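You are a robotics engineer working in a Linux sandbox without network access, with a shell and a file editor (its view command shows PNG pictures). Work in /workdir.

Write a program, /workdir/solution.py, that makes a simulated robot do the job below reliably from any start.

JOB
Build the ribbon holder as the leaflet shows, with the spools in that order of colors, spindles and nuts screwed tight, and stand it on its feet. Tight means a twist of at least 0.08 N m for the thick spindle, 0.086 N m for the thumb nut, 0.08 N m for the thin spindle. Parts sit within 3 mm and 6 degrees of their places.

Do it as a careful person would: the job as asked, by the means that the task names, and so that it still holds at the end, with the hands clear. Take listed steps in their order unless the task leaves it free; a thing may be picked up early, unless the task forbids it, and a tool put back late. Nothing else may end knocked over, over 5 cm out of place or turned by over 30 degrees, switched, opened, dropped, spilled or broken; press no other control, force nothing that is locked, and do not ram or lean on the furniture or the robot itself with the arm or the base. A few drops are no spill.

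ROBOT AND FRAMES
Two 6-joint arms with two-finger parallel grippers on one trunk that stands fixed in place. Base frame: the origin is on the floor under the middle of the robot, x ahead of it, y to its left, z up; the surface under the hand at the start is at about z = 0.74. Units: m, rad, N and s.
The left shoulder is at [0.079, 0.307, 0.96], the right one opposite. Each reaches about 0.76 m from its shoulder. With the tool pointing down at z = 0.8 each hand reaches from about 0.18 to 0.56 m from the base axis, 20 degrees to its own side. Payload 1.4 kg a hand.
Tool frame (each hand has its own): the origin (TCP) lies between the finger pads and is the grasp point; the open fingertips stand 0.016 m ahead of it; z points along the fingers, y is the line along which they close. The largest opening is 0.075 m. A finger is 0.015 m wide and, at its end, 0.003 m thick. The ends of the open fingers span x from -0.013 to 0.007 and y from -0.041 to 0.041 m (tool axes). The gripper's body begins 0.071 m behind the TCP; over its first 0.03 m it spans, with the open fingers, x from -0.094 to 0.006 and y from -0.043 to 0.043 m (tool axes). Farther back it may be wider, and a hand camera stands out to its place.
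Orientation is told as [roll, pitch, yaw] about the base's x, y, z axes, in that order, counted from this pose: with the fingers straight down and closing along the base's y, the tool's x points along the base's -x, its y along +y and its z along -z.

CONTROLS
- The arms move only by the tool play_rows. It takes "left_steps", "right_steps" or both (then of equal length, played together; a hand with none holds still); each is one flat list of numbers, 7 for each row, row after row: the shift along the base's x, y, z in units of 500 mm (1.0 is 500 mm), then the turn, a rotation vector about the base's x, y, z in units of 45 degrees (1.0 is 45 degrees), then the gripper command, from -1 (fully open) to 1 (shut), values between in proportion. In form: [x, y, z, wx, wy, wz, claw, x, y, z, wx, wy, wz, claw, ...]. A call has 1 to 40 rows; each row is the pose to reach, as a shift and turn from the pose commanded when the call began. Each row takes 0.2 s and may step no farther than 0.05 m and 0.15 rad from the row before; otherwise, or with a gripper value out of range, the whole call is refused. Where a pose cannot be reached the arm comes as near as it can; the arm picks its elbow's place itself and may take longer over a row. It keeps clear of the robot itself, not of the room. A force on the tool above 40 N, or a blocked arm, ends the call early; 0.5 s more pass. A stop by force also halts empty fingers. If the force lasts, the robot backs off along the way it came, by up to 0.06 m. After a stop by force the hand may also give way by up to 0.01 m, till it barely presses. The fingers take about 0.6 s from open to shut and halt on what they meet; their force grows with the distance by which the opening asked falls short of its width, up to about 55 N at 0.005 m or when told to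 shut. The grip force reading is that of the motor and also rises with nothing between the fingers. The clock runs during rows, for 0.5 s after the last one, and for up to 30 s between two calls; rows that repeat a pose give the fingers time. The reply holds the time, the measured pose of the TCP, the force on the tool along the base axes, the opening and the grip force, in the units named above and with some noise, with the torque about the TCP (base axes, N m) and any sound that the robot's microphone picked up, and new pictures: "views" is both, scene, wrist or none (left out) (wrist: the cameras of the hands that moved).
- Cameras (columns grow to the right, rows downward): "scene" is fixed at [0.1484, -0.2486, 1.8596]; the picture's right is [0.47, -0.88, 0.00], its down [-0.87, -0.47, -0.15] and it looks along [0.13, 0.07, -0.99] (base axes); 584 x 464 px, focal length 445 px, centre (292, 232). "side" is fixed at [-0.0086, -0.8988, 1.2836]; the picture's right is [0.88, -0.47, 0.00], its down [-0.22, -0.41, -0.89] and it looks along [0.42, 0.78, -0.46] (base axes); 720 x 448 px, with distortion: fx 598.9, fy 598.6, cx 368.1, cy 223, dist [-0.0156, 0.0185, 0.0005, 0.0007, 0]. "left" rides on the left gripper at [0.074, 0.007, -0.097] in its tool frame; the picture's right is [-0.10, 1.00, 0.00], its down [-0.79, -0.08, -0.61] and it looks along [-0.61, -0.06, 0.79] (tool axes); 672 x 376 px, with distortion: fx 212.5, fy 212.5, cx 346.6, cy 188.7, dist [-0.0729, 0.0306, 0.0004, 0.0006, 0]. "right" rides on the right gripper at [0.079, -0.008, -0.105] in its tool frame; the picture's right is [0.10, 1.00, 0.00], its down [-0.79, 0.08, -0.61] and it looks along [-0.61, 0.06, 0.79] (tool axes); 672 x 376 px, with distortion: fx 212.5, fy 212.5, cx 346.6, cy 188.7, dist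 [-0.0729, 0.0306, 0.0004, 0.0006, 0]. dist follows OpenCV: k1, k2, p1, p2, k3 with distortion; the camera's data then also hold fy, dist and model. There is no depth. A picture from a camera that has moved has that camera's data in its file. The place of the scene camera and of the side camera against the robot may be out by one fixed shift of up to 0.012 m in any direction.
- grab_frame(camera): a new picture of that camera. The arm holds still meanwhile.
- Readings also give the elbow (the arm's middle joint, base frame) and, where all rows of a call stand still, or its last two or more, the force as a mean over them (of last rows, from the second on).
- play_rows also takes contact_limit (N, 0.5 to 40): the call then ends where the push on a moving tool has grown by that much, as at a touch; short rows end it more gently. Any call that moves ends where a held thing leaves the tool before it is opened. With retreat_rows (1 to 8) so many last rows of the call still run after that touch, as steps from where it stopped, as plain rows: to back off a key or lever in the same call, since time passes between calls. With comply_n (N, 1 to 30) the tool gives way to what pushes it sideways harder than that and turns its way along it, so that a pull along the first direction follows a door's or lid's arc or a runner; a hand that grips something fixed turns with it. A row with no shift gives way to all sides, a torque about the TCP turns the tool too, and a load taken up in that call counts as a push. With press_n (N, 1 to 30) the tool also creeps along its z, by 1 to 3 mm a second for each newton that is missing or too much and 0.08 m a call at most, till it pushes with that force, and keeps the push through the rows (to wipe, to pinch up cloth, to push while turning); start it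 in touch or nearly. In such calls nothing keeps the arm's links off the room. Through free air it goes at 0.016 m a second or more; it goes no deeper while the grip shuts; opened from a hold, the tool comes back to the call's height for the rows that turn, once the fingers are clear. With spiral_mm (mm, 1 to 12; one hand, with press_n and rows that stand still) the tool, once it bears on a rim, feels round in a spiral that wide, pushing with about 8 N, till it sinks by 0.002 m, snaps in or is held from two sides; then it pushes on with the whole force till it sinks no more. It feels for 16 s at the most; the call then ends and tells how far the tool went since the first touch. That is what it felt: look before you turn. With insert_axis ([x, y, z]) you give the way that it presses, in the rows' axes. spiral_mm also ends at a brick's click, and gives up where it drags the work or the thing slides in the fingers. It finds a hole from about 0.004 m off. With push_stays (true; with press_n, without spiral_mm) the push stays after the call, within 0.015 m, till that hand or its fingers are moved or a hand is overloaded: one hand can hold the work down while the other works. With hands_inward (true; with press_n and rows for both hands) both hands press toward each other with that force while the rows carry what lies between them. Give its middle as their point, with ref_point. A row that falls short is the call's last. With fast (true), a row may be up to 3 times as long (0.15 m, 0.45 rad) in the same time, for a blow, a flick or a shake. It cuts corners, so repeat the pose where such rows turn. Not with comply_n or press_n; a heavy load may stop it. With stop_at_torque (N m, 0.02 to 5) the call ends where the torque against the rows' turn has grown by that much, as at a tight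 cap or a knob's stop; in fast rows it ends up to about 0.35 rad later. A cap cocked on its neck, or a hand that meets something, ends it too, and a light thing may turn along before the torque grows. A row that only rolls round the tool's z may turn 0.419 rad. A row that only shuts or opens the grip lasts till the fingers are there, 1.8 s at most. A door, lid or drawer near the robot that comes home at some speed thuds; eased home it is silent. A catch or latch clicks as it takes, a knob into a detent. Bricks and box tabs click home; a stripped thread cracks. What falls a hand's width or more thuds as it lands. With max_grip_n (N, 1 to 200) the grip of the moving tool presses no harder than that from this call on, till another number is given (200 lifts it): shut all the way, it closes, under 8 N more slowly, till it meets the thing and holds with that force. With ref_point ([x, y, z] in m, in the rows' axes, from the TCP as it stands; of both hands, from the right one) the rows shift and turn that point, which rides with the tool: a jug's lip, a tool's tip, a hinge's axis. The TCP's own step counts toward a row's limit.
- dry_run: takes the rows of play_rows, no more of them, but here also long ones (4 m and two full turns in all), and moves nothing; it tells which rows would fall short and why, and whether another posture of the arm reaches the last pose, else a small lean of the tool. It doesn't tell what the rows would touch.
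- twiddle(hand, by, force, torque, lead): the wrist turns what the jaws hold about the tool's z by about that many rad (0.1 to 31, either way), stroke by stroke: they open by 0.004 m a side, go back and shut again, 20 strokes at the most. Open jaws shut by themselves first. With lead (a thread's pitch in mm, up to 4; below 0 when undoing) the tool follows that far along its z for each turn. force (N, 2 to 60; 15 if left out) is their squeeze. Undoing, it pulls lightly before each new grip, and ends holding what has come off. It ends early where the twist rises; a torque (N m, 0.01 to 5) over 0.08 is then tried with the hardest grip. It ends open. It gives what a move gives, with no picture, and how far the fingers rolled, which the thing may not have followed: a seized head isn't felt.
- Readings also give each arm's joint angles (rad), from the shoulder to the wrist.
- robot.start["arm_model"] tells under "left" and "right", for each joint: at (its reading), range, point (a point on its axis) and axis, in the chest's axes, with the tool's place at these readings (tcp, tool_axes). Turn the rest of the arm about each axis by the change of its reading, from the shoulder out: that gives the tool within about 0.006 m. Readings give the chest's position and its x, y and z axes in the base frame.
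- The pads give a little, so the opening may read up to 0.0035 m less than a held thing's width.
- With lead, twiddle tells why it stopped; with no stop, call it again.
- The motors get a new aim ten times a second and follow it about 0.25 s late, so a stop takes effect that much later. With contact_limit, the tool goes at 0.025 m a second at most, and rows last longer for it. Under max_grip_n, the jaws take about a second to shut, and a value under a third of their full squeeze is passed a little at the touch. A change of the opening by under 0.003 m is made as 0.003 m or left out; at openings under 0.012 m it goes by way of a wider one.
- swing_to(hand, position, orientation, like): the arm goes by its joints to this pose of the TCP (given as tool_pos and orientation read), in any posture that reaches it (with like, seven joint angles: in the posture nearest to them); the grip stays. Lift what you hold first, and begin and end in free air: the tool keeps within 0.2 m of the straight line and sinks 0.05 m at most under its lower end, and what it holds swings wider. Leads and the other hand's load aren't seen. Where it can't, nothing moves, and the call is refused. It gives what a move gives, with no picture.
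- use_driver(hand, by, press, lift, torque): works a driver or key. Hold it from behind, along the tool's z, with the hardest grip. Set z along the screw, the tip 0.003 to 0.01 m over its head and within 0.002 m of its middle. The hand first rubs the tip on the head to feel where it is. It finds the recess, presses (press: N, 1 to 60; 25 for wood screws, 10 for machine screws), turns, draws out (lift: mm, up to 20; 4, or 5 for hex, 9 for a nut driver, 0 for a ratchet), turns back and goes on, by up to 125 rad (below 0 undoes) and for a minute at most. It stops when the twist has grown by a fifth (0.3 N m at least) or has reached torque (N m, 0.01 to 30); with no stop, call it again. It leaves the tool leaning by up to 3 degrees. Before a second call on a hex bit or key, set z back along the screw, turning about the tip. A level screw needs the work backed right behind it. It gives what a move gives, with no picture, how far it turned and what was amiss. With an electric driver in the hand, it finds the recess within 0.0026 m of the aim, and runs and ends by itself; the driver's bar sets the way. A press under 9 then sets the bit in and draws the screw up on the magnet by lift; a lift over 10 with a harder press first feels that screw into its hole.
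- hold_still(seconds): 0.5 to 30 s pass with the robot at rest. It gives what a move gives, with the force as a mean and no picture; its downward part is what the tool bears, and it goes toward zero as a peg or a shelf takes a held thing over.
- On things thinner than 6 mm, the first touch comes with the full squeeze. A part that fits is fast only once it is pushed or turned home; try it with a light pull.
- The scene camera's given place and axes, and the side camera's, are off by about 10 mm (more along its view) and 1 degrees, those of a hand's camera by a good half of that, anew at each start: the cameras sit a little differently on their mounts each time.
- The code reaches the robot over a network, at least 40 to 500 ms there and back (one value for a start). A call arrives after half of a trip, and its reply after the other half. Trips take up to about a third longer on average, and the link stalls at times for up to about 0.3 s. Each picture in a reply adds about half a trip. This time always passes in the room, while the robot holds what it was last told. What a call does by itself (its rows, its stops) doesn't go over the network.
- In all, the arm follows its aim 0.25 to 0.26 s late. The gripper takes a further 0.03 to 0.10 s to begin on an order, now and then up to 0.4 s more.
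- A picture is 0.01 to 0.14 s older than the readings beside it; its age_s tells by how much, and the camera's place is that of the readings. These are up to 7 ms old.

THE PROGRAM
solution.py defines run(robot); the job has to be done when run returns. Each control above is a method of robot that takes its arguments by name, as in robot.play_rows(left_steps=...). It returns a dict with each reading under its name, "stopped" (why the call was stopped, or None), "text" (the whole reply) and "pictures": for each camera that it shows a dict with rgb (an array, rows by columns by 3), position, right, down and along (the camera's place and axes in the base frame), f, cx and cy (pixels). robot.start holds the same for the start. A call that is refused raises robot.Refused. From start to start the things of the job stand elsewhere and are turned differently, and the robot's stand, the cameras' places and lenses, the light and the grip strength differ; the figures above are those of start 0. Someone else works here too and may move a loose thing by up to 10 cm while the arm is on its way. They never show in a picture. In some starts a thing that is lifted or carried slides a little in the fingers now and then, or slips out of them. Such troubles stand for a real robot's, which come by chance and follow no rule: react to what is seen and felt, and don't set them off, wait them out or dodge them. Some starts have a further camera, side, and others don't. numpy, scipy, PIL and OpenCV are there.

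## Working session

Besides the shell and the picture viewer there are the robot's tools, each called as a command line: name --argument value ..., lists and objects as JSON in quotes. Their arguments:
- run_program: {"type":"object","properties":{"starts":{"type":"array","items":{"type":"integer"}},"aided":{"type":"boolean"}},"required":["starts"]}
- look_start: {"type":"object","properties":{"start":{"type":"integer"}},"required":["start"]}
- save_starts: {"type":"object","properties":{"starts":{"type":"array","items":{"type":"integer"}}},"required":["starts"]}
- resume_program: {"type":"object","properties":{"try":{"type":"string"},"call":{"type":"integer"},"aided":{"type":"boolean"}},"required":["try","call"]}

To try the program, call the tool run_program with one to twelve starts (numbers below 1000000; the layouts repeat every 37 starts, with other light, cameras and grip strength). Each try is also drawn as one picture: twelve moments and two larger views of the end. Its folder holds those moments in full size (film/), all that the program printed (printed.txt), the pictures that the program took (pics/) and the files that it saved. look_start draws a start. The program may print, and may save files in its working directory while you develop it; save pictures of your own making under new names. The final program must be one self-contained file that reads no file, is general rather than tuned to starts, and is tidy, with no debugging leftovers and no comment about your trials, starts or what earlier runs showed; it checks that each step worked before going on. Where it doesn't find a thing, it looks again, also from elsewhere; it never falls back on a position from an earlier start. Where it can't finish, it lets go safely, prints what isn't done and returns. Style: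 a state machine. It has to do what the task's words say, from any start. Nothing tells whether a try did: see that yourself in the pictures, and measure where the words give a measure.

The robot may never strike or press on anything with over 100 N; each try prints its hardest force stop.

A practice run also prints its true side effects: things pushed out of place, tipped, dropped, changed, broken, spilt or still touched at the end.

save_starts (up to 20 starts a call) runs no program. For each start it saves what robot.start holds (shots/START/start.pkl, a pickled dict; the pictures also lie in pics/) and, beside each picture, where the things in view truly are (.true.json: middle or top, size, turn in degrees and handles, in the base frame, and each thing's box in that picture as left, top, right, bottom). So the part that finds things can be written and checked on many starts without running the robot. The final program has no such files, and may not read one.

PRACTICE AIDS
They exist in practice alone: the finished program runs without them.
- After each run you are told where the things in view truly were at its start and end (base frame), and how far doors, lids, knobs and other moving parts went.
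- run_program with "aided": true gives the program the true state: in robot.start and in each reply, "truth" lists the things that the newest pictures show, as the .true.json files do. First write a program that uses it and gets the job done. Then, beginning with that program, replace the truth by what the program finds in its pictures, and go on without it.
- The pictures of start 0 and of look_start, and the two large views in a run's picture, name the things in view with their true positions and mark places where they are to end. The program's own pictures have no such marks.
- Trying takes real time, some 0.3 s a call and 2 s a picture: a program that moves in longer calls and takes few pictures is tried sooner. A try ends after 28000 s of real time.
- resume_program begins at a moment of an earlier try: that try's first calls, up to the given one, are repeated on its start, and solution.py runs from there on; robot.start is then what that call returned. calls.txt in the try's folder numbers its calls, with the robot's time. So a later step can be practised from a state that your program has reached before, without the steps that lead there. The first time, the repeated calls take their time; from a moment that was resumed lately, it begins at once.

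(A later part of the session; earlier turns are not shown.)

```bash
cd /workdir; ls; wc -l src/* dev/*; cat src/p1_geometry.py src/p2_arm.py
```

```text
__pycache__
dev
pics
runs
shots
solution.py
src
start0
  201 src/p1_geometry.py
  169 src/p2_arm.py
  197 src/p3_shapes.py
  305 src/p4_vision.py
   97 src/p5_calibration.py
  123 src/p6_scene.py
  119 src/p7_survey.py
   58 src/p9_job.py
   23 dev/an1.py
   43 dev/an2.py
   35 dev/an3.py
   32 dev/an4.py
   21 dev/an5.py
   14 dev/an6.py
   55 dev/ba.py
   36 dev/base0.py
   53 dev/base1.py
   14 dev/cam.py
   21 dev/e1.py
   31 dev/e2.py
   25 dev/e3.py
   19 dev/e4.py
   29 dev/e5.py
   56 dev/harness.py
   37 dev/kin0.py
   16 dev/lay.py
    3 dev/mk.sh
   19 dev/montage.py
   39 dev/off.py
   49 dev/ring0.py
   13 dev/x1.py
   10 dev/x2.py
    5 dev/x3.py
 1967 total
"""Builds the ribbon holder of the leaflet with two arms and their hand cameras.

The arms' readings are some degrees off, so the program first calibrates each
arm from its own pictures of the spools. Every part is then located again
just before it is handled, measured in the fingers, and checked once it is in
place. The steps of the job are the states of the machine in class Job.
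"""

import functools
import heapq
import itertools
import math

import cv2
import numpy as np
from scipy.spatial import ConvexHull
from scipy.spatial.distance import cdist
from scipy.spatial.transform import Rotation

# ---------------------------------------------------------------------------
# Geometry
# ---------------------------------------------------------------------------

UP = np.array([0.0, 0.0, 1.0])
TOOL_DOWN = np.diag([-1.0, 1.0, -1.0])


class Trouble(Exception):
    """A step did not come out as it should."""


def unit(vector):
    vector = np.asarray(vector, float)
    return vector / (np.linalg.norm(vector, axis=-1, keepdims=True) + 1e-12)


def span(vector):
    """Length of a vector's horizontal part."""
    return math.hypot(vector[0], vector[1])


def wrap(angle):
    return (angle + math.pi) % (2 * math.pi) - math.pi


def heading(angle):
    return np.array([math.cos(angle), math.sin(angle), 0.0])


def bearing(vector):
    return math.atan2(vector[1], vector[0])


def angle_between(first, second):
    return math.acos(float(np.clip(unit(first) @ unit(second), -1, 1)))


def turn(vector):
    """Rotation matrix of a rotation vector."""
    return cv2.Rodrigues(np.asarray(vector, float))[0]


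def turn_vector(matrix):
    return Rotation.from_matrix(matrix).as_rotvec()


def turn_between(first, second):
    """The least rotation that takes one direction to another."""
    return turn(unit(np.cross(first, second)) * angle_between(first, second))


def about(axis, angles):
    """Rotation matrices about a coordinate axis, for an array of angles."""
    angles = np.asarray(angles, float)
    i, j = (axis + 1) % 3, (axis + 2) % 3
    out = np.zeros(angles.shape + (3, 3))
    out[..., axis, axis] = 1
    out[..., i, i] = out[..., j, j] = np.cos(angles)
    out[..., j, i] = np.sin(angles)
    out[..., i, j] = -out[..., j, i]
    return out


class Pose:
    """A rigid frame: its origin p and its axes, the columns of R."""

    def __init__(self, p=(0, 0, 0), R=None):
        self.p = np.array(p, float)
        self.R = np.eye(3) if R is None else np.array(R, float)

    def __call__(self, points):
        return np.asarray(points, float) @ self.R.T + self.p

    def __matmul__(self, other):
        return Pose(self(other.p), self.R @ other.R)

    def inverse(self):
        return Pose(-self.R.T @ self.p, self.R.T)

    def shifted(self, shift):
        return Pose(self.p + shift, self.R)

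    def turned(self, rotation, centre=None):
        centre = self.p if centre is None else centre
        return Pose(centre + rotation @ (self.p - centre), rotation @ self.R)

    def toward(self, other, part):
        rotation = turn(part * turn_vector(other.R @ self.R.T))
        return Pose(self.p + part * (other.p - self.p), rotation @ self.R)

    @property
    def axis(self):
        return self.R[:, 2]

    @property
    def yaw(self):
        return bearing(self.R[:, 0])


# ---------------------------------------------------------------------------
# Kinematics. Joints: base, shoulder, elbow, wrist pitch, wrist yaw, roll.
# ---------------------------------------------------------------------------

ROOT = {"left": np.array([0.06, 0.3, 0.96]), "right": np.array([0.06, -0.3, 0.96])}
SHOULDER_OUT, UPPER_ARM, WRIST_LINK = 0.02, 0.264, 0.074
FOREARM, FOREARM_BEND = math.hypot(0.245, 0.06), math.atan2(0.06, 0.245)
HUB_TO_TCP = np.array([0.044, 0.0, 0.1663])
LOWEST_JOINTS = np.array([-2.2, -1.0, 0.55, -1.48, -1.48, -2.0])
HIGHEST_JOINTS = np.array([2.2, 2.0, 2.7, 1.48, 1.48, 2.0])


def chain(hand, joints):
    """Shoulder, elbow, wrist, hub and TCP, and the tool's axes, for joint vectors."""
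    base, shoulder, elbow, wrist, yaw, roll = np.moveaxis(np.asarray(joints, float), -1, 0)
    plane = about(2, base)
    pitch = shoulder + elbow + wrist
    points = [ROOT[hand] + SHOULDER_OUT * plane[..., 0]]
    for length, slope in ((UPPER_ARM, shoulder),
                          (FOREARM, shoulder + elbow - FOREARM_BEND), (WRIST_LINK, pitch)):
        points.append(points[-1] + length * (plane @ about(1, slope))[..., 2])
    axes = plane @ about(1, pitch - math.pi) @ about(0, -yaw) @ TOOL_DOWN @ about(2, roll)
    points.append(points[-1] + axes @ HUB_TO_TCP)
    return points, axes


def forward(hand, joints):
    points, axes = chain(hand, joints)
    return Pose(points[-1], axes)


def inverse(hand, pose):
    """Joint vector for a tool pose; beyond reach the elbow comes out straight."""
    x, y, z = pose.p - pose.R @ HUB_TO_TCP - ROOT[hand]
    base = math.atan2(y, x)
    axes = about(2, -base) @ pose.R
    yaw = -math.asin(min(1.0, max(-1.0, axes[1, 2])))
    pitch = math.atan2(-axes[0, 2], -axes[2, 2]) + math.pi
    rest = (about(1, pitch - math.pi) @ about(0, -yaw) @ TOOL_DOWN).T @ axes
    out = math.hypot(x, y) - SHOULDER_OUT - WRIST_LINK * math.sin(pitch)
    up = z - WRIST_LINK * math.cos(pitch)
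    cosine = (out * out + up * up - UPPER_ARM ** 2 - FOREARM ** 2) / (2 * UPPER_ARM * FOREARM)
    bend = math.acos(min(1.0, max(-1.0, cosine)))
    shoulder = math.atan2(out, up) - math.atan2(
        FOREARM * math.sin(bend), UPPER_ARM + FOREARM * math.cos(bend))
    elbow = bend + FOREARM_BEND
    return np.array([base, shoulder, elbow, pitch - shoulder - elbow, yaw,
                     math.atan2(rest[1, 0], rest[0, 0])])


def joint_room(joints):
    """How far the joint nearest to an end of its working range is from it."""
    return float(np.min(np.minimum(joints - LOWEST_JOINTS, HIGHEST_JOINTS - joints)))


def gravity_load(joints):
    """Rough torque of the arm's own weight on each joint."""
    points, axes = chain("right", joints)
    plane = about(2, joints[..., 0])
    yaw_axis = (plane @ about(1, joints[..., 1:4].sum(-1)))[..., 0]
    masses = [(mass, (near + far) / 2)
              for mass, near, far in zip((1.2, 1.0, 0.65), points, points[1:])]
    masses.append((0.9, points[3] + 0.035 * axes[..., 2]))
    load = np.zeros(joints.shape)
    for joint, axis in enumerate((plane[..., 1],) * 3 + (yaw_axis,), 1):
        for mass, centre in masses[joint - 1:]:
            lever = centre - points[joint - 1]
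            load[..., joint] += 9.81 * mass * (
                lever[..., 0] * axis[..., 1] - lever[..., 1] * axis[..., 0])
    return load


def joint_errors(errors, joints):
    """True minus read joint angles: an offset, sag under load, and play."""
    offset, sag, play = errors
    load = gravity_load(joints + offset)
    return offset + sag * load + play * np.tanh(load / 0.1)


def read_pose(reply, hand):
    axes = Rotation.from_euler("xyz", reply[hand + "_orientation"]).as_matrix() @ TOOL_DOWN
    return Pose(reply[hand + "_tool_pos"], axes)

# ---------------------------------------------------------------------------
# Arms
# ---------------------------------------------------------------------------

WIDEST = 0.075
FRICTION = np.array([0.007, 0.028, -0.018, 0.016, 0.012, 0.012])
RESTING = np.array([0.0, 0.0, 1.5, 1.3, 0.0, 0.0])


class Link:
    """The robot, with its newest readings."""

    def __init__(self, robot):
        self.robot = robot
        self.reply = robot.start

    def call(self, name, **arguments):
        try:
            reply = getattr(self.robot, name)(**arguments)
        except self.robot.Refused as refusal:
            raise Trouble(f"{name} was refused: {refusal}") from refusal
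        if "left_tool_pos" in reply:
            self.reply = reply
        return reply


class Arm:
    """One arm: its calibration, and moves to true poses.

    Rows count from the pose last commanded, which the readings don't give;
    `aim` is the running estimate of it. Friction holds the joints short of
    the aim, so exact moves end in a fading shake that frees them.
    """

    def __init__(self, link, hand):
        self.link, self.hand = link, hand
        self.aim = read_pose(link.reply, hand)
        self.aim_known = False
        self.claw = -1.0
        self.errors = np.zeros((3, 6))
        picture = link.reply["pictures"][hand]
        axes = np.column_stack([picture["right"], picture["down"], picture["along"]])
        camera = Pose(picture["position"], Rotation.from_matrix(axes).as_matrix())
        self.given_mount = self.mount = self.aim.inverse() @ camera
        self.load = self.held = None

    def reading(self, name):
        return np.array(self.link.reply[f"{self.hand}_{name}"])

    @property
    def opening(self):
        return float(self.reading("gripper_width"))

    @property
    def joints(self):
        return inverse(self.hand, read_pose(self.link.reply, self.hand))

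    @property
    def aimed_joints(self):
        return inverse(self.hand, self.aim)

    @property
    def pose(self):
        return self.true_pose(self.joints)

    def true_pose(self, joints):
        return forward(self.hand, joints + joint_errors(self.errors, joints))

    def solve(self, pose):
        """The joint readings at which the tool truly has this pose."""
        true = inverse(self.hand, pose)
        joints = true - self.errors[0]
        for _ in range(2):
            joints = true - joint_errors(self.errors, joints)
        return joints

    def play(self, rows, **options):
        """Plays joint vectors as one call; returns why it stopped, if it did."""
        steps = []
        for joints in rows:
            pose = forward(self.hand, joints)
            steps += [*(pose.p - self.aim.p) / 0.5,
                      *turn_vector(pose.R @ self.aim.R.T) / (math.pi / 4), self.claw]
        reply = self.link.call(
            "play_rows", **{self.hand + "_steps": [float(x) for x in steps]}, **options)
        self.aim = pose
        if reply["stopped"] or "out of reach" in reply["text"]:
            self.lose_aim()
        return reply["stopped"]

    def lose_aim(self):
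        self.aim, self.aim_known = read_pose(self.link.reply, self.hand), False

    def playable(self, rows, step=0.048):
        """Whether each row is near enough to the one before it."""
        points, axes = chain(self.hand, rows)
        moved = np.linalg.norm(np.diff(points[-1], axis=0), axis=1)
        traces = np.einsum("nij,nij->n", axes[1:], axes[:-1])
        return moved.max() < step and traces.min() > 1 + 2 * math.cos(0.145)

    def rows_to(self, start, goal, step=0.04):
        """Joint vectors from start to goal, spaced within the limits of a row."""
        for count in itertools.count(1):
            rows = np.linspace(start, goal, count + 1)
            if self.playable(rows, step):
                return list(rows[1:])

    def follow(self, stations, step=0.04):
        """Goes through free air by way of these joint vectors."""
        rows = []
        for start, goal in zip([self.aimed_joints, *stations], stations):
            rows += self.rows_to(start, goal, step)
        for first in range(0, len(rows), 22):
            stopped = self.play(rows[first:first + 22])
            if stopped:
                raise Trouble(f"the {self.hand} arm was stopped: {stopped}")

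    def shake(self, path, fading=10, free=True, **options):
        """Follows joint vectors with a shake that fades out at the last of them.

        Where the hand ends `free` of contact, its readings correct the aim.
        """
        middles = np.array([self.aimed_joints, *path, *[path[-1]] * (fading + 1)])
        sizes = np.array([0, 1.3, *[2.5] * (len(path) - 1), *np.linspace(2.5, 0.8, fading), 0])
        signs = (-1.0) ** np.arange(len(sizes))
        for most in np.arange(2.5, 0, -0.1):
            rows = middles + np.outer(np.minimum(sizes, most) * signs, FRICTION)
            if self.playable(rows):
                break
        rows = rows[1:]
        for first in range(0, len(rows), 40):
            stopped = self.play(rows[first:first + 40], **options)
            if stopped:
                raise Trouble(f"the {self.hand} arm was stopped: {stopped}")
        if free:
            self.aim = self.aim.toward(
                read_pose(self.link.reply, self.hand), 0.6 if self.aim_known else 1.0)
            self.aim_known = True

    def line(self, goal, step):
        """Joint vectors along the straight way from the pose aimed at to another."""
        start = self.true_pose(self.aimed_joints)
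        length = max(np.linalg.norm(goal.p - start.p),
                     0.15 * np.linalg.norm(turn_vector(goal.R @ start.R.T)))
        count = max(1, math.ceil(length / step))
        return [self.solve(start.toward(goal, part / count)) for part in range(1, count + 1)]

    def slide(self, goal, step=0.005, **options):
        """Goes straight to a pose, shaking on the way so as to keep to the line."""
        self.shake(self.line(goal, step), **options)

    def settle(self, goal, within=0.001, tries=4, **options):
        """Comes to rest at a pose close by, in free air."""
        for _ in range(tries):
            self.slide(goal, 0.008, **options)
            if np.linalg.norm(self.pose.p - goal.p) < within:
                return

    def look(self):
        """The picture of the last call, if it took one, or else a new one."""
        pictures = self.link.reply.get("pictures") or {}
        if self.hand not in pictures:
            pictures = self.link.call("grab_frame", camera=self.hand)["pictures"]
        return View(self, pictures[self.hand])

    def set_opening(self, opening, **options):
        self.claw = float(np.clip(1 - 2 * opening / WIDEST, -1, 1))
        self.play([self.aimed_joints], **options)
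```

```bash
cd /workdir; cat src/p3_shapes.py src/p4_vision.py
```

```text
# ---------------------------------------------------------------------------
# Shapes of the parts and of the hand
# ---------------------------------------------------------------------------


def circle(radius, height, centre=(0, 0), count=32, brighter=0):
    """Edge samples round a level circle: point, tangent, and whether it is signed.

    `brighter` is 1 where the outside is whiter, -1 the inside, 0 if unknown.
    """
    angles = np.arange(count) * 2 * math.pi / count
    out = np.column_stack([np.cos(angles), np.sin(angles), np.zeros(count)])
    return np.column_stack([radius * out + (*centre, height),
                            np.cross(UP, out) * (brighter or 1), np.full(count, abs(brighter))])


def segment(start, end, spacing=0.004):
    start, end = np.asarray(start, float), np.asarray(end, float)
    count = max(1, round(np.linalg.norm(end - start) / spacing))
    points = start + (np.arange(count)[:, None] + 0.5) / count * (end - start)
    return np.column_stack([points, np.tile(unit(end - start), (count, 1)), np.zeros(count)])


class Solid:
    """The convex hull of some points, for tests of distance and of sight."""

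    def __init__(self, corners):
        self.corners = np.array(corners, float)
        self.hull = ConvexHull(self.corners)
        planes = np.unique(self.hull.equations.round(6), axis=0)
        self.normals, self.offsets = planes[:, :3], planes[:, 3]
        self.middle = self.corners.mean(0)
        self.reach = np.linalg.norm(self.corners - self.middle, axis=1).max()

    @functools.lru_cache(maxsize=64)
    def skin(self, spacing):
        """Points spread over the surface, the corners among them."""
        shares = np.linspace(0, 1, 2 + int(4 * self.reach / spacing))
        mixes = np.array([(a, b, 1 - a - b) for a in shares for b in shares if a + b < 1.001])
        points = (mixes @ self.corners[self.hull.simplices]).reshape(-1, 3)
        kept = np.unique((points / spacing).round(), axis=0, return_index=True)[1]
        return np.vstack([self.corners, points[kept]])

    def distance(self, points):
        return (points @ self.normals.T + self.offsets).max(-1)

    def hides(self, eye, points, grown):
        """Which lines of sight from the eye pass through the solid."""
        at_eye = self.normals @ eye + self.offsets - grown
        at_point = points @ self.normals.T + self.offsets - grown
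        crossing = at_eye / (at_eye - at_point + 1e-12)
        enters = np.where(at_eye > 0, np.where(at_point > 0, 2, crossing), 0).max(-1)
        leaves = np.where((at_eye <= 0) & (at_point > 0), crossing, 1).min(-1)
        return enters < leaves

    def edges(self, eye):
        return np.zeros((0, 7))


def box(low, high):
    return Solid(list(itertools.product(*zip(low, high))))


class Cylinder(Solid):
    """Stands along z; `rims` are the heights at which an end's edge shows."""

    def __init__(self, radius, low, high, centre=(0, 0), rims=()):
        super().__init__(np.vstack([circle(radius, z, centre, 20)[:, :3] for z in (low, high)]))
        self.radius, self.low, self.high = radius, low, high
        self.centre, self.rims = np.array(centre, float), rims

    def edges(self, eye):
        away = eye[:2] - self.centre
        half = math.acos(min(1.0, self.radius / (span(away) + 1e-9)))
        lines = [circle(self.radius, z, self.centre, 24) for z in self.rims]
        for side in (-1, 1) if half else ():
            x, y = self.centre + self.radius * heading(bearing(away) + side * half)[:2]
            lines.append(segment((x, y, self.low + 0.002), (x, y, self.high - 0.002)))
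        return np.vstack(lines + [super().edges(eye)])


class Plate(Solid):
    """A flat piece with a convex outline, which runs counterclockwise."""

    def __init__(self, outline, low, high):
        super().__init__([(x, y, z) for x, y in outline for z in (low, high)])
        self.outline, self.low, self.high = np.array(outline), low, high

    def edges(self, eye):
        """The outline as the eye sees it."""
        lines = []
        near, far = (self.high, self.low) if eye[2] > self.low else (self.low, self.high)
        for start, end in zip(self.outline, np.roll(self.outline, -1, axis=0)):
            along, to_eye = end - start, eye[:2] - start
            side_shows = along[0] * to_eye[1] < along[1] * to_eye[0]
            for z in (near, far) if side_shows else (near,):
                lines.append(segment((*start, z), (*end, z), 0.005))
        return np.vstack(lines)


class Thing:
    """Something in the room: solids and face markings in its own frame."""

    def __init__(self, name, solids, marks=(), pose=None):
        self.name, self.solids, self.pose = name, list(solids), pose
        self.marks = np.vstack([np.zeros((0, 7)), *marks])
        self.plain_solids = []

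    @property
    def all_solids(self):
        return self.solids + self.plain_solids

    def edges(self, eye):
        """Edge samples that the thing itself doesn't hide from an eye in its frame."""
        edges = np.vstack([self.marks] + [solid.edges(eye) for solid in self.solids])
        for solid in self.solids:
            edges = edges[~solid.hides(eye, edges[:, :3], -0.0005)]
        for solid in self.plain_solids:
            edges = edges[~solid.hides(eye, edges[:, :3], 0.0015)]
        return edges


TABLE, BOARD = 0.74, 0.749
PANEL, BODY, STUD = 0.012, 0.104, 0.024
HOLE = {"thick": (0.008, -0.04), "thin": (0.008, 0.04), "rail": (-0.03, 0.0)}
ROD_RADIUS = {"thick": 0.011, "thin": 0.007, "rail": 0.007}
ROD_FOOT = {"thick": (0.005, 0.01), "thin": (0.003, 0.01), "rail": (0.004, 0.0105)}
NUT_RADIUS, NUT_HEIGHT = 0.014, 0.016
# Radii of the bore, the inner and outer edge of the coloured ring and the rim; height.
BROAD, NARROW = (0.012, 0.0164, 0.0248, 0.028, 0.033), (0.008, 0.0124, 0.0218, 0.025, 0.02)
# Each ribbon's colour as a share of the spool's white, and its spool's size.
SPOOLS = {
    "pink": ((1.01, 0.73, 0.89), NARROW), "orange": ((0.94, 0.56, 0.29), NARROW),
    "teal": ((0.28, 0.66, 0.71), NARROW), "blue": ((0.29, 0.43, 0.76), NARROW),
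    "purple": ((0.49, 0.36, 0.68), NARROW), "red": ((0.75, 0.29, 0.29), BROAD),
    "yellow": ((1.0, 0.9, 0.37), BROAD), "green": ((0.34, 0.58, 0.39), BROAD),
}


def make_spool(name, size, pose=None):
    """The frame's origin is the middle of the upper face."""
    _, inner, outer, rim, height = size
    spool = Thing(name, [Solid(Cylinder(rim, -height, 0).corners)],
                  [circle(inner, 0, brighter=-1), circle(outer, 0, brighter=1)], pose)
    spool.size, spool.radius, spool.height = size, rim, height
    return spool


def make_nut(pose=None):
    """The frame's origin is the middle of the upper face."""
    head = Cylinder(NUT_RADIUS - 0.0002, -0.008, 0, rims=(0,))
    nut = Thing("nut", [head, Solid(Cylinder(0.008, -NUT_HEIGHT, -0.008).corners)],
                [circle(0.003, 0, count=12, brighter=1)], pose)
    nut.radius, nut.height = NUT_RADIUS, NUT_HEIGHT
    return nut


def panel_outline():
    """The straight edge, the foot, is at x = -0.045."""
    half = [(-0.045, -0.088)] + [
        (0.02 + 0.025 * math.sin(a), -0.0535 - 0.025 * math.cos(a))
        for a in np.linspace(0.15, math.pi / 2, 6)]
    return half + [(x, -y) for x, y in reversed(half)]


def make_panel(name, pose=None):
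    """The frame's origin is the middle of the face with the holes in view."""
    radii = {"thick": 0.0035, "thin": 0.0035, "rail": 0.0042}
    if name == "threaded panel":
        radii.update(thick=0.008, thin=0.006)
    marks = [circle(radius, 0, HOLE[hole], 12) for hole, radius in radii.items()]
    return Thing(name, [Plate(panel_outline(), -PANEL, 0)], marks, pose)


def rod_solids(name, centre=(0, 0)):
    """A spindle or the rail, standing on the lower end of its body."""
    body = Cylinder(ROD_RADIUS[name], 0, BODY, centre, rims=(0, BODY))
    if name == "rail":
        return [body, Cylinder(0.004, BODY, BODY + 0.0105, centre)]
    return [body, Cylinder(0.003, BODY, BODY + STUD, centre)]


def make_rod(name, pose=None):
    radius, length = ROD_FOOT[name]
    rod = Thing(name, rod_solids(name), pose=pose)
    rod.plain_solids.append(Cylinder(radius, -length, -0.002))
    rod.radius = ROD_RADIUS[name]
    return rod


# A finger's corners, with y counted outward from its inner face.
FINGER = np.array([(0.007, 0, 0.016), (0.007, 0.003, 0.016), (-0.013, 0, 0.016),
                   (-0.013, 0.003, 0.016), (0.006, 0, -0.071), (0.006, 0.018, -0.06),
                   (-0.09, 0, -0.06), (-0.09, 0.018, -0.06), (-0.09, 0, -0.071)])
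FINGERS = {side: Solid(FINGER * (1, side, 1)) for side in (-1, 1)}
PALM = box((-0.094, -0.045, -0.101), (0.006, 0.045, -0.069))

# ---------------------------------------------------------------------------
# Vision
# ---------------------------------------------------------------------------


# A thing lies level, or leans on one of the board's edges.
LEANS = ((0, 0, 0), (0, 0.33, 0), (0, -0.33, 0), (0.33, 0, 0), (-0.33, 0, 0))


def sample(image, pixels):
    """Interpolates an image at an array of pixel positions."""
    flat = pixels.reshape(-1, 2).astype(np.float32)
    padded = np.pad(flat, ((0, -len(flat) % 256 or 256), (0, 0))).reshape(-1, 256, 2)
    values = cv2.remap(image, padded, None, cv2.INTER_LINEAR, borderMode=cv2.BORDER_REPLICATE)
    return values.reshape(-1, *image.shape[2:])[:len(flat)].reshape(
        pixels.shape[:-1] + image.shape[2:])


class View:
    """A picture of a hand's camera, with the state of the arm that took it."""

    def __init__(self, arm, picture):
        self.arm, self.joints, self.opening = arm, arm.joints, arm.opening
        self.rgb = np.ascontiguousarray(picture["rgb"], np.uint8)
        self.focal = np.array([picture["f"], picture.get("fy", picture["f"])])
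        self.centre = np.array([picture["cx"], picture["cy"]])
        self.distortion = picture.get("dist", np.zeros(5))
        self.marks = {}
        self.place()

    def place(self):
        """Puts the camera where the arm's calibration now has it."""
        self.tool = self.arm.true_pose(self.joints)
        self.camera = self.tool @ self.arm.mount

    def project(self, points):
        local = (points - self.camera.p) @ self.camera.R
        depth = np.maximum(local[..., 2], 0.2 * np.abs(local[..., :2]).max(-1) + 1e-6)
        x, y = local[..., 0] / depth, local[..., 1] / depth
        k1, k2, p1, p2, k3 = self.distortion
        r2 = x * x + y * y
        gain = 1 + r2 * (k1 + r2 * (k2 + r2 * k3))
        return self.centre + self.focal * np.stack([
            x * gain + 2 * p1 * x * y + p2 * (r2 + 2 * x * x),
            y * gain + 2 * p2 * x * y + p1 * (r2 + 2 * y * y)], -1)

    def rays(self, pixels):
        """Directions of pixels in the camera's frame."""
        matrix = np.diag([*self.focal, 1.0])
        matrix[:2, 2] = self.centre
        flat = cv2.undistortPoints(np.array(pixels, float).reshape(-1, 1, 2), matrix,
                                   np.array(self.distortion))[:, 0]
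        return unit(np.column_stack([flat, np.ones(len(flat))]))

    def hand_solids(self):
        return [(self.tool, PALM)] + [
            (self.tool.shifted(side * self.opening / 2 * self.tool.R[:, 1]), finger)
            for side, finger in FINGERS.items()]

    def shows(self, points, others=()):
        """Which points are in the picture and not behind the hand or other things."""
        pixels = self.project(points)
        seen = ((pixels > 4) & (pixels < np.array(self.rgb.shape[1::-1]) - 5)).all(-1)
        screens = [(pose, solid, 0.002) for pose, solid in self.hand_solids()]
        screens += [(thing.pose, solid, 0.001) for thing in others for solid in thing.all_solids]
        for pose, solid, grown in screens:
            local = pose.inverse()
            seen &= ~solid.hides(local(self.camera.p), local(points), grown)
        return seen

    def outline(self, thing, pose, others=()):
        """Visible edge samples of a thing: points, normals in the picture, signedness."""
        edges = thing.edges(pose.inverse()(self.camera.p))
        edges = edges[self.shows(pose(edges[:, :3]), others)]
        points = pose(edges[:, :3])
        along = unit(self.project(points + 1e-4 * edges[:, 3:6] @ pose.R.T) - self.project(points))
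        return points, along[:, ::-1] * (-1, 1), edges[:, 6] > 0

    @functools.lru_cache(maxsize=4)
    def smooth(self):
        return cv2.GaussianBlur(self.rgb.astype(np.float32), (0, 0), 0.6)

    @functools.lru_cache(maxsize=4)
    def grain(self):
        """Per pixel, the doubled direction of the edge there; short where it is faint."""
        image = np.sqrt(cv2.GaussianBlur(self.rgb.astype(np.float32), (0, 0), 1.1) + 4)
        dx, dy = (cv2.Sobel(image, -1, *order, scale=1 / 8) for order in ((1, 0), (0, 1)))
        xx, yy, xy = (dx * dx).sum(2), (dy * dy).sum(2), (dx * dy).sum(2)
        return np.dstack([xx - yy, 2 * xy]) / (xx + yy + 0.25 ** 2)[..., None]

    def warmth(self, others=()):
        """Per pixel, how much more red than blue there is; NaN where the table is hidden."""
        image = np.log(self.smooth() + 8)
        warmth = image[..., 0] - image[..., 2]
        hidden = np.pad(np.zeros(np.array(warmth.shape) - 2, np.uint8), 1, constant_values=1)
        screens = [(thing.pose, solid) for thing in others for solid in thing.all_solids]
        for pose, solid in self.hand_solids() + screens:
            corners = pose(solid.corners)
            if ((corners - self.camera.p) @ self.camera.axis).max() > 0:
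                hull = cv2.convexHull(self.project(corners).round().astype(np.int32))
                cv2.fillConvexPoly(hidden, hull, 1)
        hidden = cv2.dilate(hidden, np.ones((7, 7), np.uint8)) > 0
        return np.where(hidden, np.nan, warmth - np.percentile(warmth[~hidden], 35))

    def edge_offsets(self, pixels, normals, signed, reach):
        """How far along its normal the edge nearest each pixel lies, and how strong it is."""
        steps = np.arange(-round(2 * reach) - 2, round(2 * reach) + 3) / 2
        line = pixels[:, None] + steps[:, None] * normals[:, None]
        along = (normals[:, ::-1] * (-1, 1))[:, None]
        profile = sum(sample(self.smooth(), line + k * along) for k in (-1, 0, 1)) / 3
        whiteness = profile.min(2)
        slope = np.where(signed[:, None], 1.7 * (whiteness[:, 2:] - whiteness[:, :-2]),
                         np.linalg.norm(profile[:, 2:] - profile[:, :-2], axis=2))
        before, middle, after = slope[:, :-2], slope[:, 1:-1], slope[:, 2:]
        peaks = np.where((middle >= before) & (middle > after), middle.clip(0), 0)
        best = (np.sqrt(peaks) * np.exp(-0.5 * (steps[2:-2] / reach) ** 2)).argmax(1)
        at = np.arange(len(best)), best
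        bend = np.maximum(2 * middle[at] - before[at] - after[at], 1e-6)
        return steps[2:-2][best] + np.clip(0.25 * (after[at] - before[at]) / bend, -0.5, 0.5), peaks[at]

    def flatten(self, height, radius, cell):
        """The level plane at a height as seen from above: its points and their colours."""
        ticks = np.arange(-radius, radius, cell)
        x, y = np.meshgrid(ticks + self.camera.p[0], ticks + self.camera.p[1])
        points = np.dstack([x, y, np.full_like(x, height)])
        return points, sample(self.smooth(), self.project(points))


def nudged(pose, step, axes):
    """A pose after a small shift and turn, both given in some axes."""
    return Pose(pose.p + axes @ step[:3], turn(axes @ step[3:]) @ pose.R)


def fit(thing, views, start, spread, others=(), axes=np.eye(3), reaches=(3, 2, 1.5, 1.5)):
    """Lays a thing's edges on those of the pictures.

    `spread` is how far its pose may be from `start`: three shifts and three
    turns in `axes`. Returns the pose, the share of its visible edges that
    were met, and their number.
    """
    step, spread = np.zeros(6), np.array(spread, float) + 1e-7
    for reach in reaches:
        pose = nudged(start, step, axes)
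        slopes, offsets, weights = [np.zeros((0, 6))], [], []
        for view in views:
            points, normals, signed = view.outline(thing, pose, others)
            if not len(points):
                continue
            pixels = view.project(points)
            offset, strength = view.edge_offsets(pixels, normals, signed, reach)
            moves = [np.broadcast_to(axis, points.shape) for axis in axes.T]
            moves += [np.cross(axis, points - pose.p) for axis in axes.T]
            moved = view.project(points + 1e-5 * np.array(moves))
            slopes.append(((moved - pixels) * normals).sum(2).T / 1e-5)
            offsets += list(offset)
            weights += list(strength ** 2 / (strength ** 2 + 6.0 ** 2))
        if len(offsets) < 12:
            return start, 0.0, len(offsets)
        slopes, offsets, weights = np.vstack(slopes), np.array(offsets), np.array(weights)
        change = np.zeros(6)
        for scale in (1.5, 0.8, 0.4, 0.25, 0.25):
            trust = weights / (1 + ((offsets - slopes @ change) / (scale * reach)) ** 2)
            change = np.linalg.solve(
                slopes.T @ (slopes * trust[:, None]) + np.diag(spread ** -2),
                slopes.T @ (trust * offsets) - step / spread ** 2)
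        step = step + change
    met = (np.abs(offsets - slopes @ change) < 0.8) & (weights > 0.4)
    return nudged(start, step, axes), float(met.mean()), len(met)


def search(thing, views, starts, shifts, others=()):
    """The pose, among shifts of some poses, at which a thing's edges match best."""
    best = (-1.0, starts[0])
    for start in starts:
        total, count = np.zeros(len(shifts)), 0
        for view in views:
            points, normals, _ = view.outline(thing, start, others)
            every = max(1, len(points) // 60)
            points, (nx, ny) = points[::every], normals[::every].T
            doubled = np.column_stack([nx * nx - ny * ny, 2 * nx * ny])
            for first in range(0, len(shifts), 2000) if len(points) else ():
                pixels = view.project(shifts[first:first + 2000, None] + points)
                total[first:first + 2000] += (sample(view.grain(), pixels) * doubled).sum((1, 2))
            count += len(points)
        score = total.max() / (count + 10)
        if score > best[0]:
            best = score, start.shifted(shifts[total.argmax()])
    return best[1], float(best[0])


def grid(cell, *reaches, axes=np.eye(3)):
    """Shifts that fill a box, which reaches so far along each of the axes."""
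    ticks = [cell * np.arange(-round(reach / cell), round(reach / cell) + 1)
             for reach in (*reaches, 0, 0)[:3]]
    return np.stack(np.meshgrid(*ticks), -1).reshape(-1, 3) @ axes.T


def ring_colour(view, spool, pose):
    """Name of the ribbon colour on a spool's face, if it is one."""
    bore, inner, outer, _, _ = spool.size
    rings = [pose(circle(radius, 0)[:, :3]) for radius in ((inner + outer) / 2, (bore + inner) / 2)]
    seen = view.shows(rings[0]) & view.shows(rings[1])
    if seen.sum() < 8:
        return None
    colour, white = (np.median(sample(view.smooth(), view.project(ring[seen])), 0) for ring in rings)
    distance = np.linalg.norm(pose.p - view.camera.p)
    misses = {}
    for name, (share, _) in SPOOLS.items():
        # From afar, blur mixes the ribbon's colour and the dark bore into the white.
        for mixed in np.linspace(0, min(0.85, 1.8 * distance), 7):
            ratio = np.log(np.array(share) / (1 - mixed + mixed * np.array(share)))
            miss = np.log((colour + 1) / (white + 1)) - ratio
            misses[name, mixed] = np.linalg.norm(miss - 0.6 * miss.mean()) / np.linalg.norm(ratio)
    name, mixed = min(misses, key=misses.get)
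    return name if misses[name, mixed] < 0.33 else None


def fit_spool(view, spool, start, others=()):
    """A spool's pose from the rings on its face in one picture, with the share met."""
    scale = view.focal[0] / np.linalg.norm(start.p - view.camera.p)
    reaches = [max(1.2, scale * reach) for reach in (0.003, 0.002, 0.0015, 0.001)]
    pose, met, count = fit(spool, [view], start, (0.03,) * 3 + (0.3, 0.3, 0), others,
                           start.R, reaches)
    return pose, met * min(1.0, count / 36)


def spot_spools(view):
    """The spools that a picture shows lying about: colour -> pose of the upper face."""
    cell = 0.0015
    points, colours = view.flatten(BOARD + 0.025, 0.42, cell)
    whiteness = np.log(colours.min(2) + 15)
    radii = cell * np.hypot(*np.meshgrid(np.arange(-22, 23), np.arange(-22, 23)))
    match = 0
    for size, scale in itertools.product((NARROW, BROAD), (0.88, 1.0, 1.13)):
        bore, inner, outer, rim = scale * np.array(size[:4])
        white = ((radii > bore) & (radii < inner)) | ((radii > outer) & (radii < rim))
        face = cv2.GaussianBlur(white.astype(np.float32), (0, 0), 0.9)
        mask = ((radii > bore + 0.8 * cell) & (radii < rim - cell / 2)).astype(np.float32)
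        face = (face - face[mask > 0].mean()) * mask
        mean, square = (cv2.filter2D(x, -1, mask / mask.sum()) for x in (whiteness, whiteness ** 2))
        spread = np.sqrt(np.maximum(square - mean ** 2, 0) + 0.04 ** 2)
        match = np.maximum(match, cv2.filter2D(whiteness, -1, face) / spread
                           / np.linalg.norm(face) / math.sqrt(mask.sum()))
    peaks = (match > 0.3) & (match == cv2.dilate(match, np.ones((21, 21), np.uint8)))
    places = points[peaks][np.argsort(-match[peaks])]
    found = {}
    for place in places[view.shows(places)][:30]:
        best, level = (0.7, None, None), {}
        for tilt, size in itertools.product(LEANS, (NARROW, BROAD)):
            if any(tilt) and (best[1] or level[size] < 0.25):
                continue
            spool = make_spool("spool", size)
            sight = place - view.camera.p
            start = Pose(view.camera.p + sight * (BOARD + size[4] - view.camera.p[2]) / sight[2],
                         turn(tilt))
            pose, met = fit_spool(view, spool, start)
            level.setdefault(size, met)
            name = ring_colour(view, spool, pose) if met > best[0] else None
            if name and SPOOLS[name][1] is size and abs(pose.p[2] - start.p[2]) < 0.05:
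                best = met, name, pose
        if best[1] and best[1] not in found:
            found[best[1]] = best[2]
    return found


MAP_CELL = 0.003
MAP = np.stack(np.meshgrid(np.arange(0.12, 0.85, MAP_CELL), np.arange(-0.78, 0.7, MAP_CELL),
                           indexing="ij"), -1)


def warmth_map(views, heights, others=()):
    """The warmth of colour that the pictures agree on over the table, at some heights."""
    layers = []
    for view in views:
        warmth = view.warmth(others)
        for height in heights:
            points = np.dstack([MAP, np.full(MAP.shape[:2], height)])
            near = np.linalg.norm(points - view.camera.p, axis=2) < 0.6
            layers.append(np.where(near, sample(warmth, view.project(points)), np.nan))
    layers = np.sort(layers, axis=0)
    counts = np.isfinite(layers).sum(0)
    return np.nan_to_num(np.take_along_axis(layers, (0.4 * counts).astype(int)[None], 0)[0])


def footprints(warmth, solids, height, yaws, rim=0.012):
    """Where a map is warm within a cut through some solids and not around it.

    Yields level poses with their contrast, the best first.
    """
    middle = np.mean([solid.middle for solid in solids], 0) * (1, 1, 0)
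    reach = max(span(solid.middle - middle) + solid.reach for solid in solids) + rim
    offsets = grid(MAP_CELL, reach, reach)
    side = round(math.sqrt(len(offsets)))
    contrasts = []
    for yaw in yaws:
        points = offsets @ about(2, yaw) + middle + height * UP
        gaps = np.min([solid.distance(points) for solid in solids], 0).reshape(side, side).T
        inside, around = gaps < 0, (gaps > MAP_CELL) & (gaps < MAP_CELL + rim)
        contrasts.append(cv2.filter2D(warmth, -1, inside / inside.sum() - around / around.sum()))
    best, turns = np.max(contrasts, 0), np.argmax(contrasts, 0)
    peaks = best == cv2.dilate(best, np.ones((15, 15), np.uint8))
    for at in sorted(zip(*np.nonzero(peaks & (best > 0.05))), key=lambda at: -best[at]):
        axes = about(2, yaws[turns[at]])
        yield Pose(np.append(MAP[at], 0) - axes @ middle, axes), float(best[at])
```

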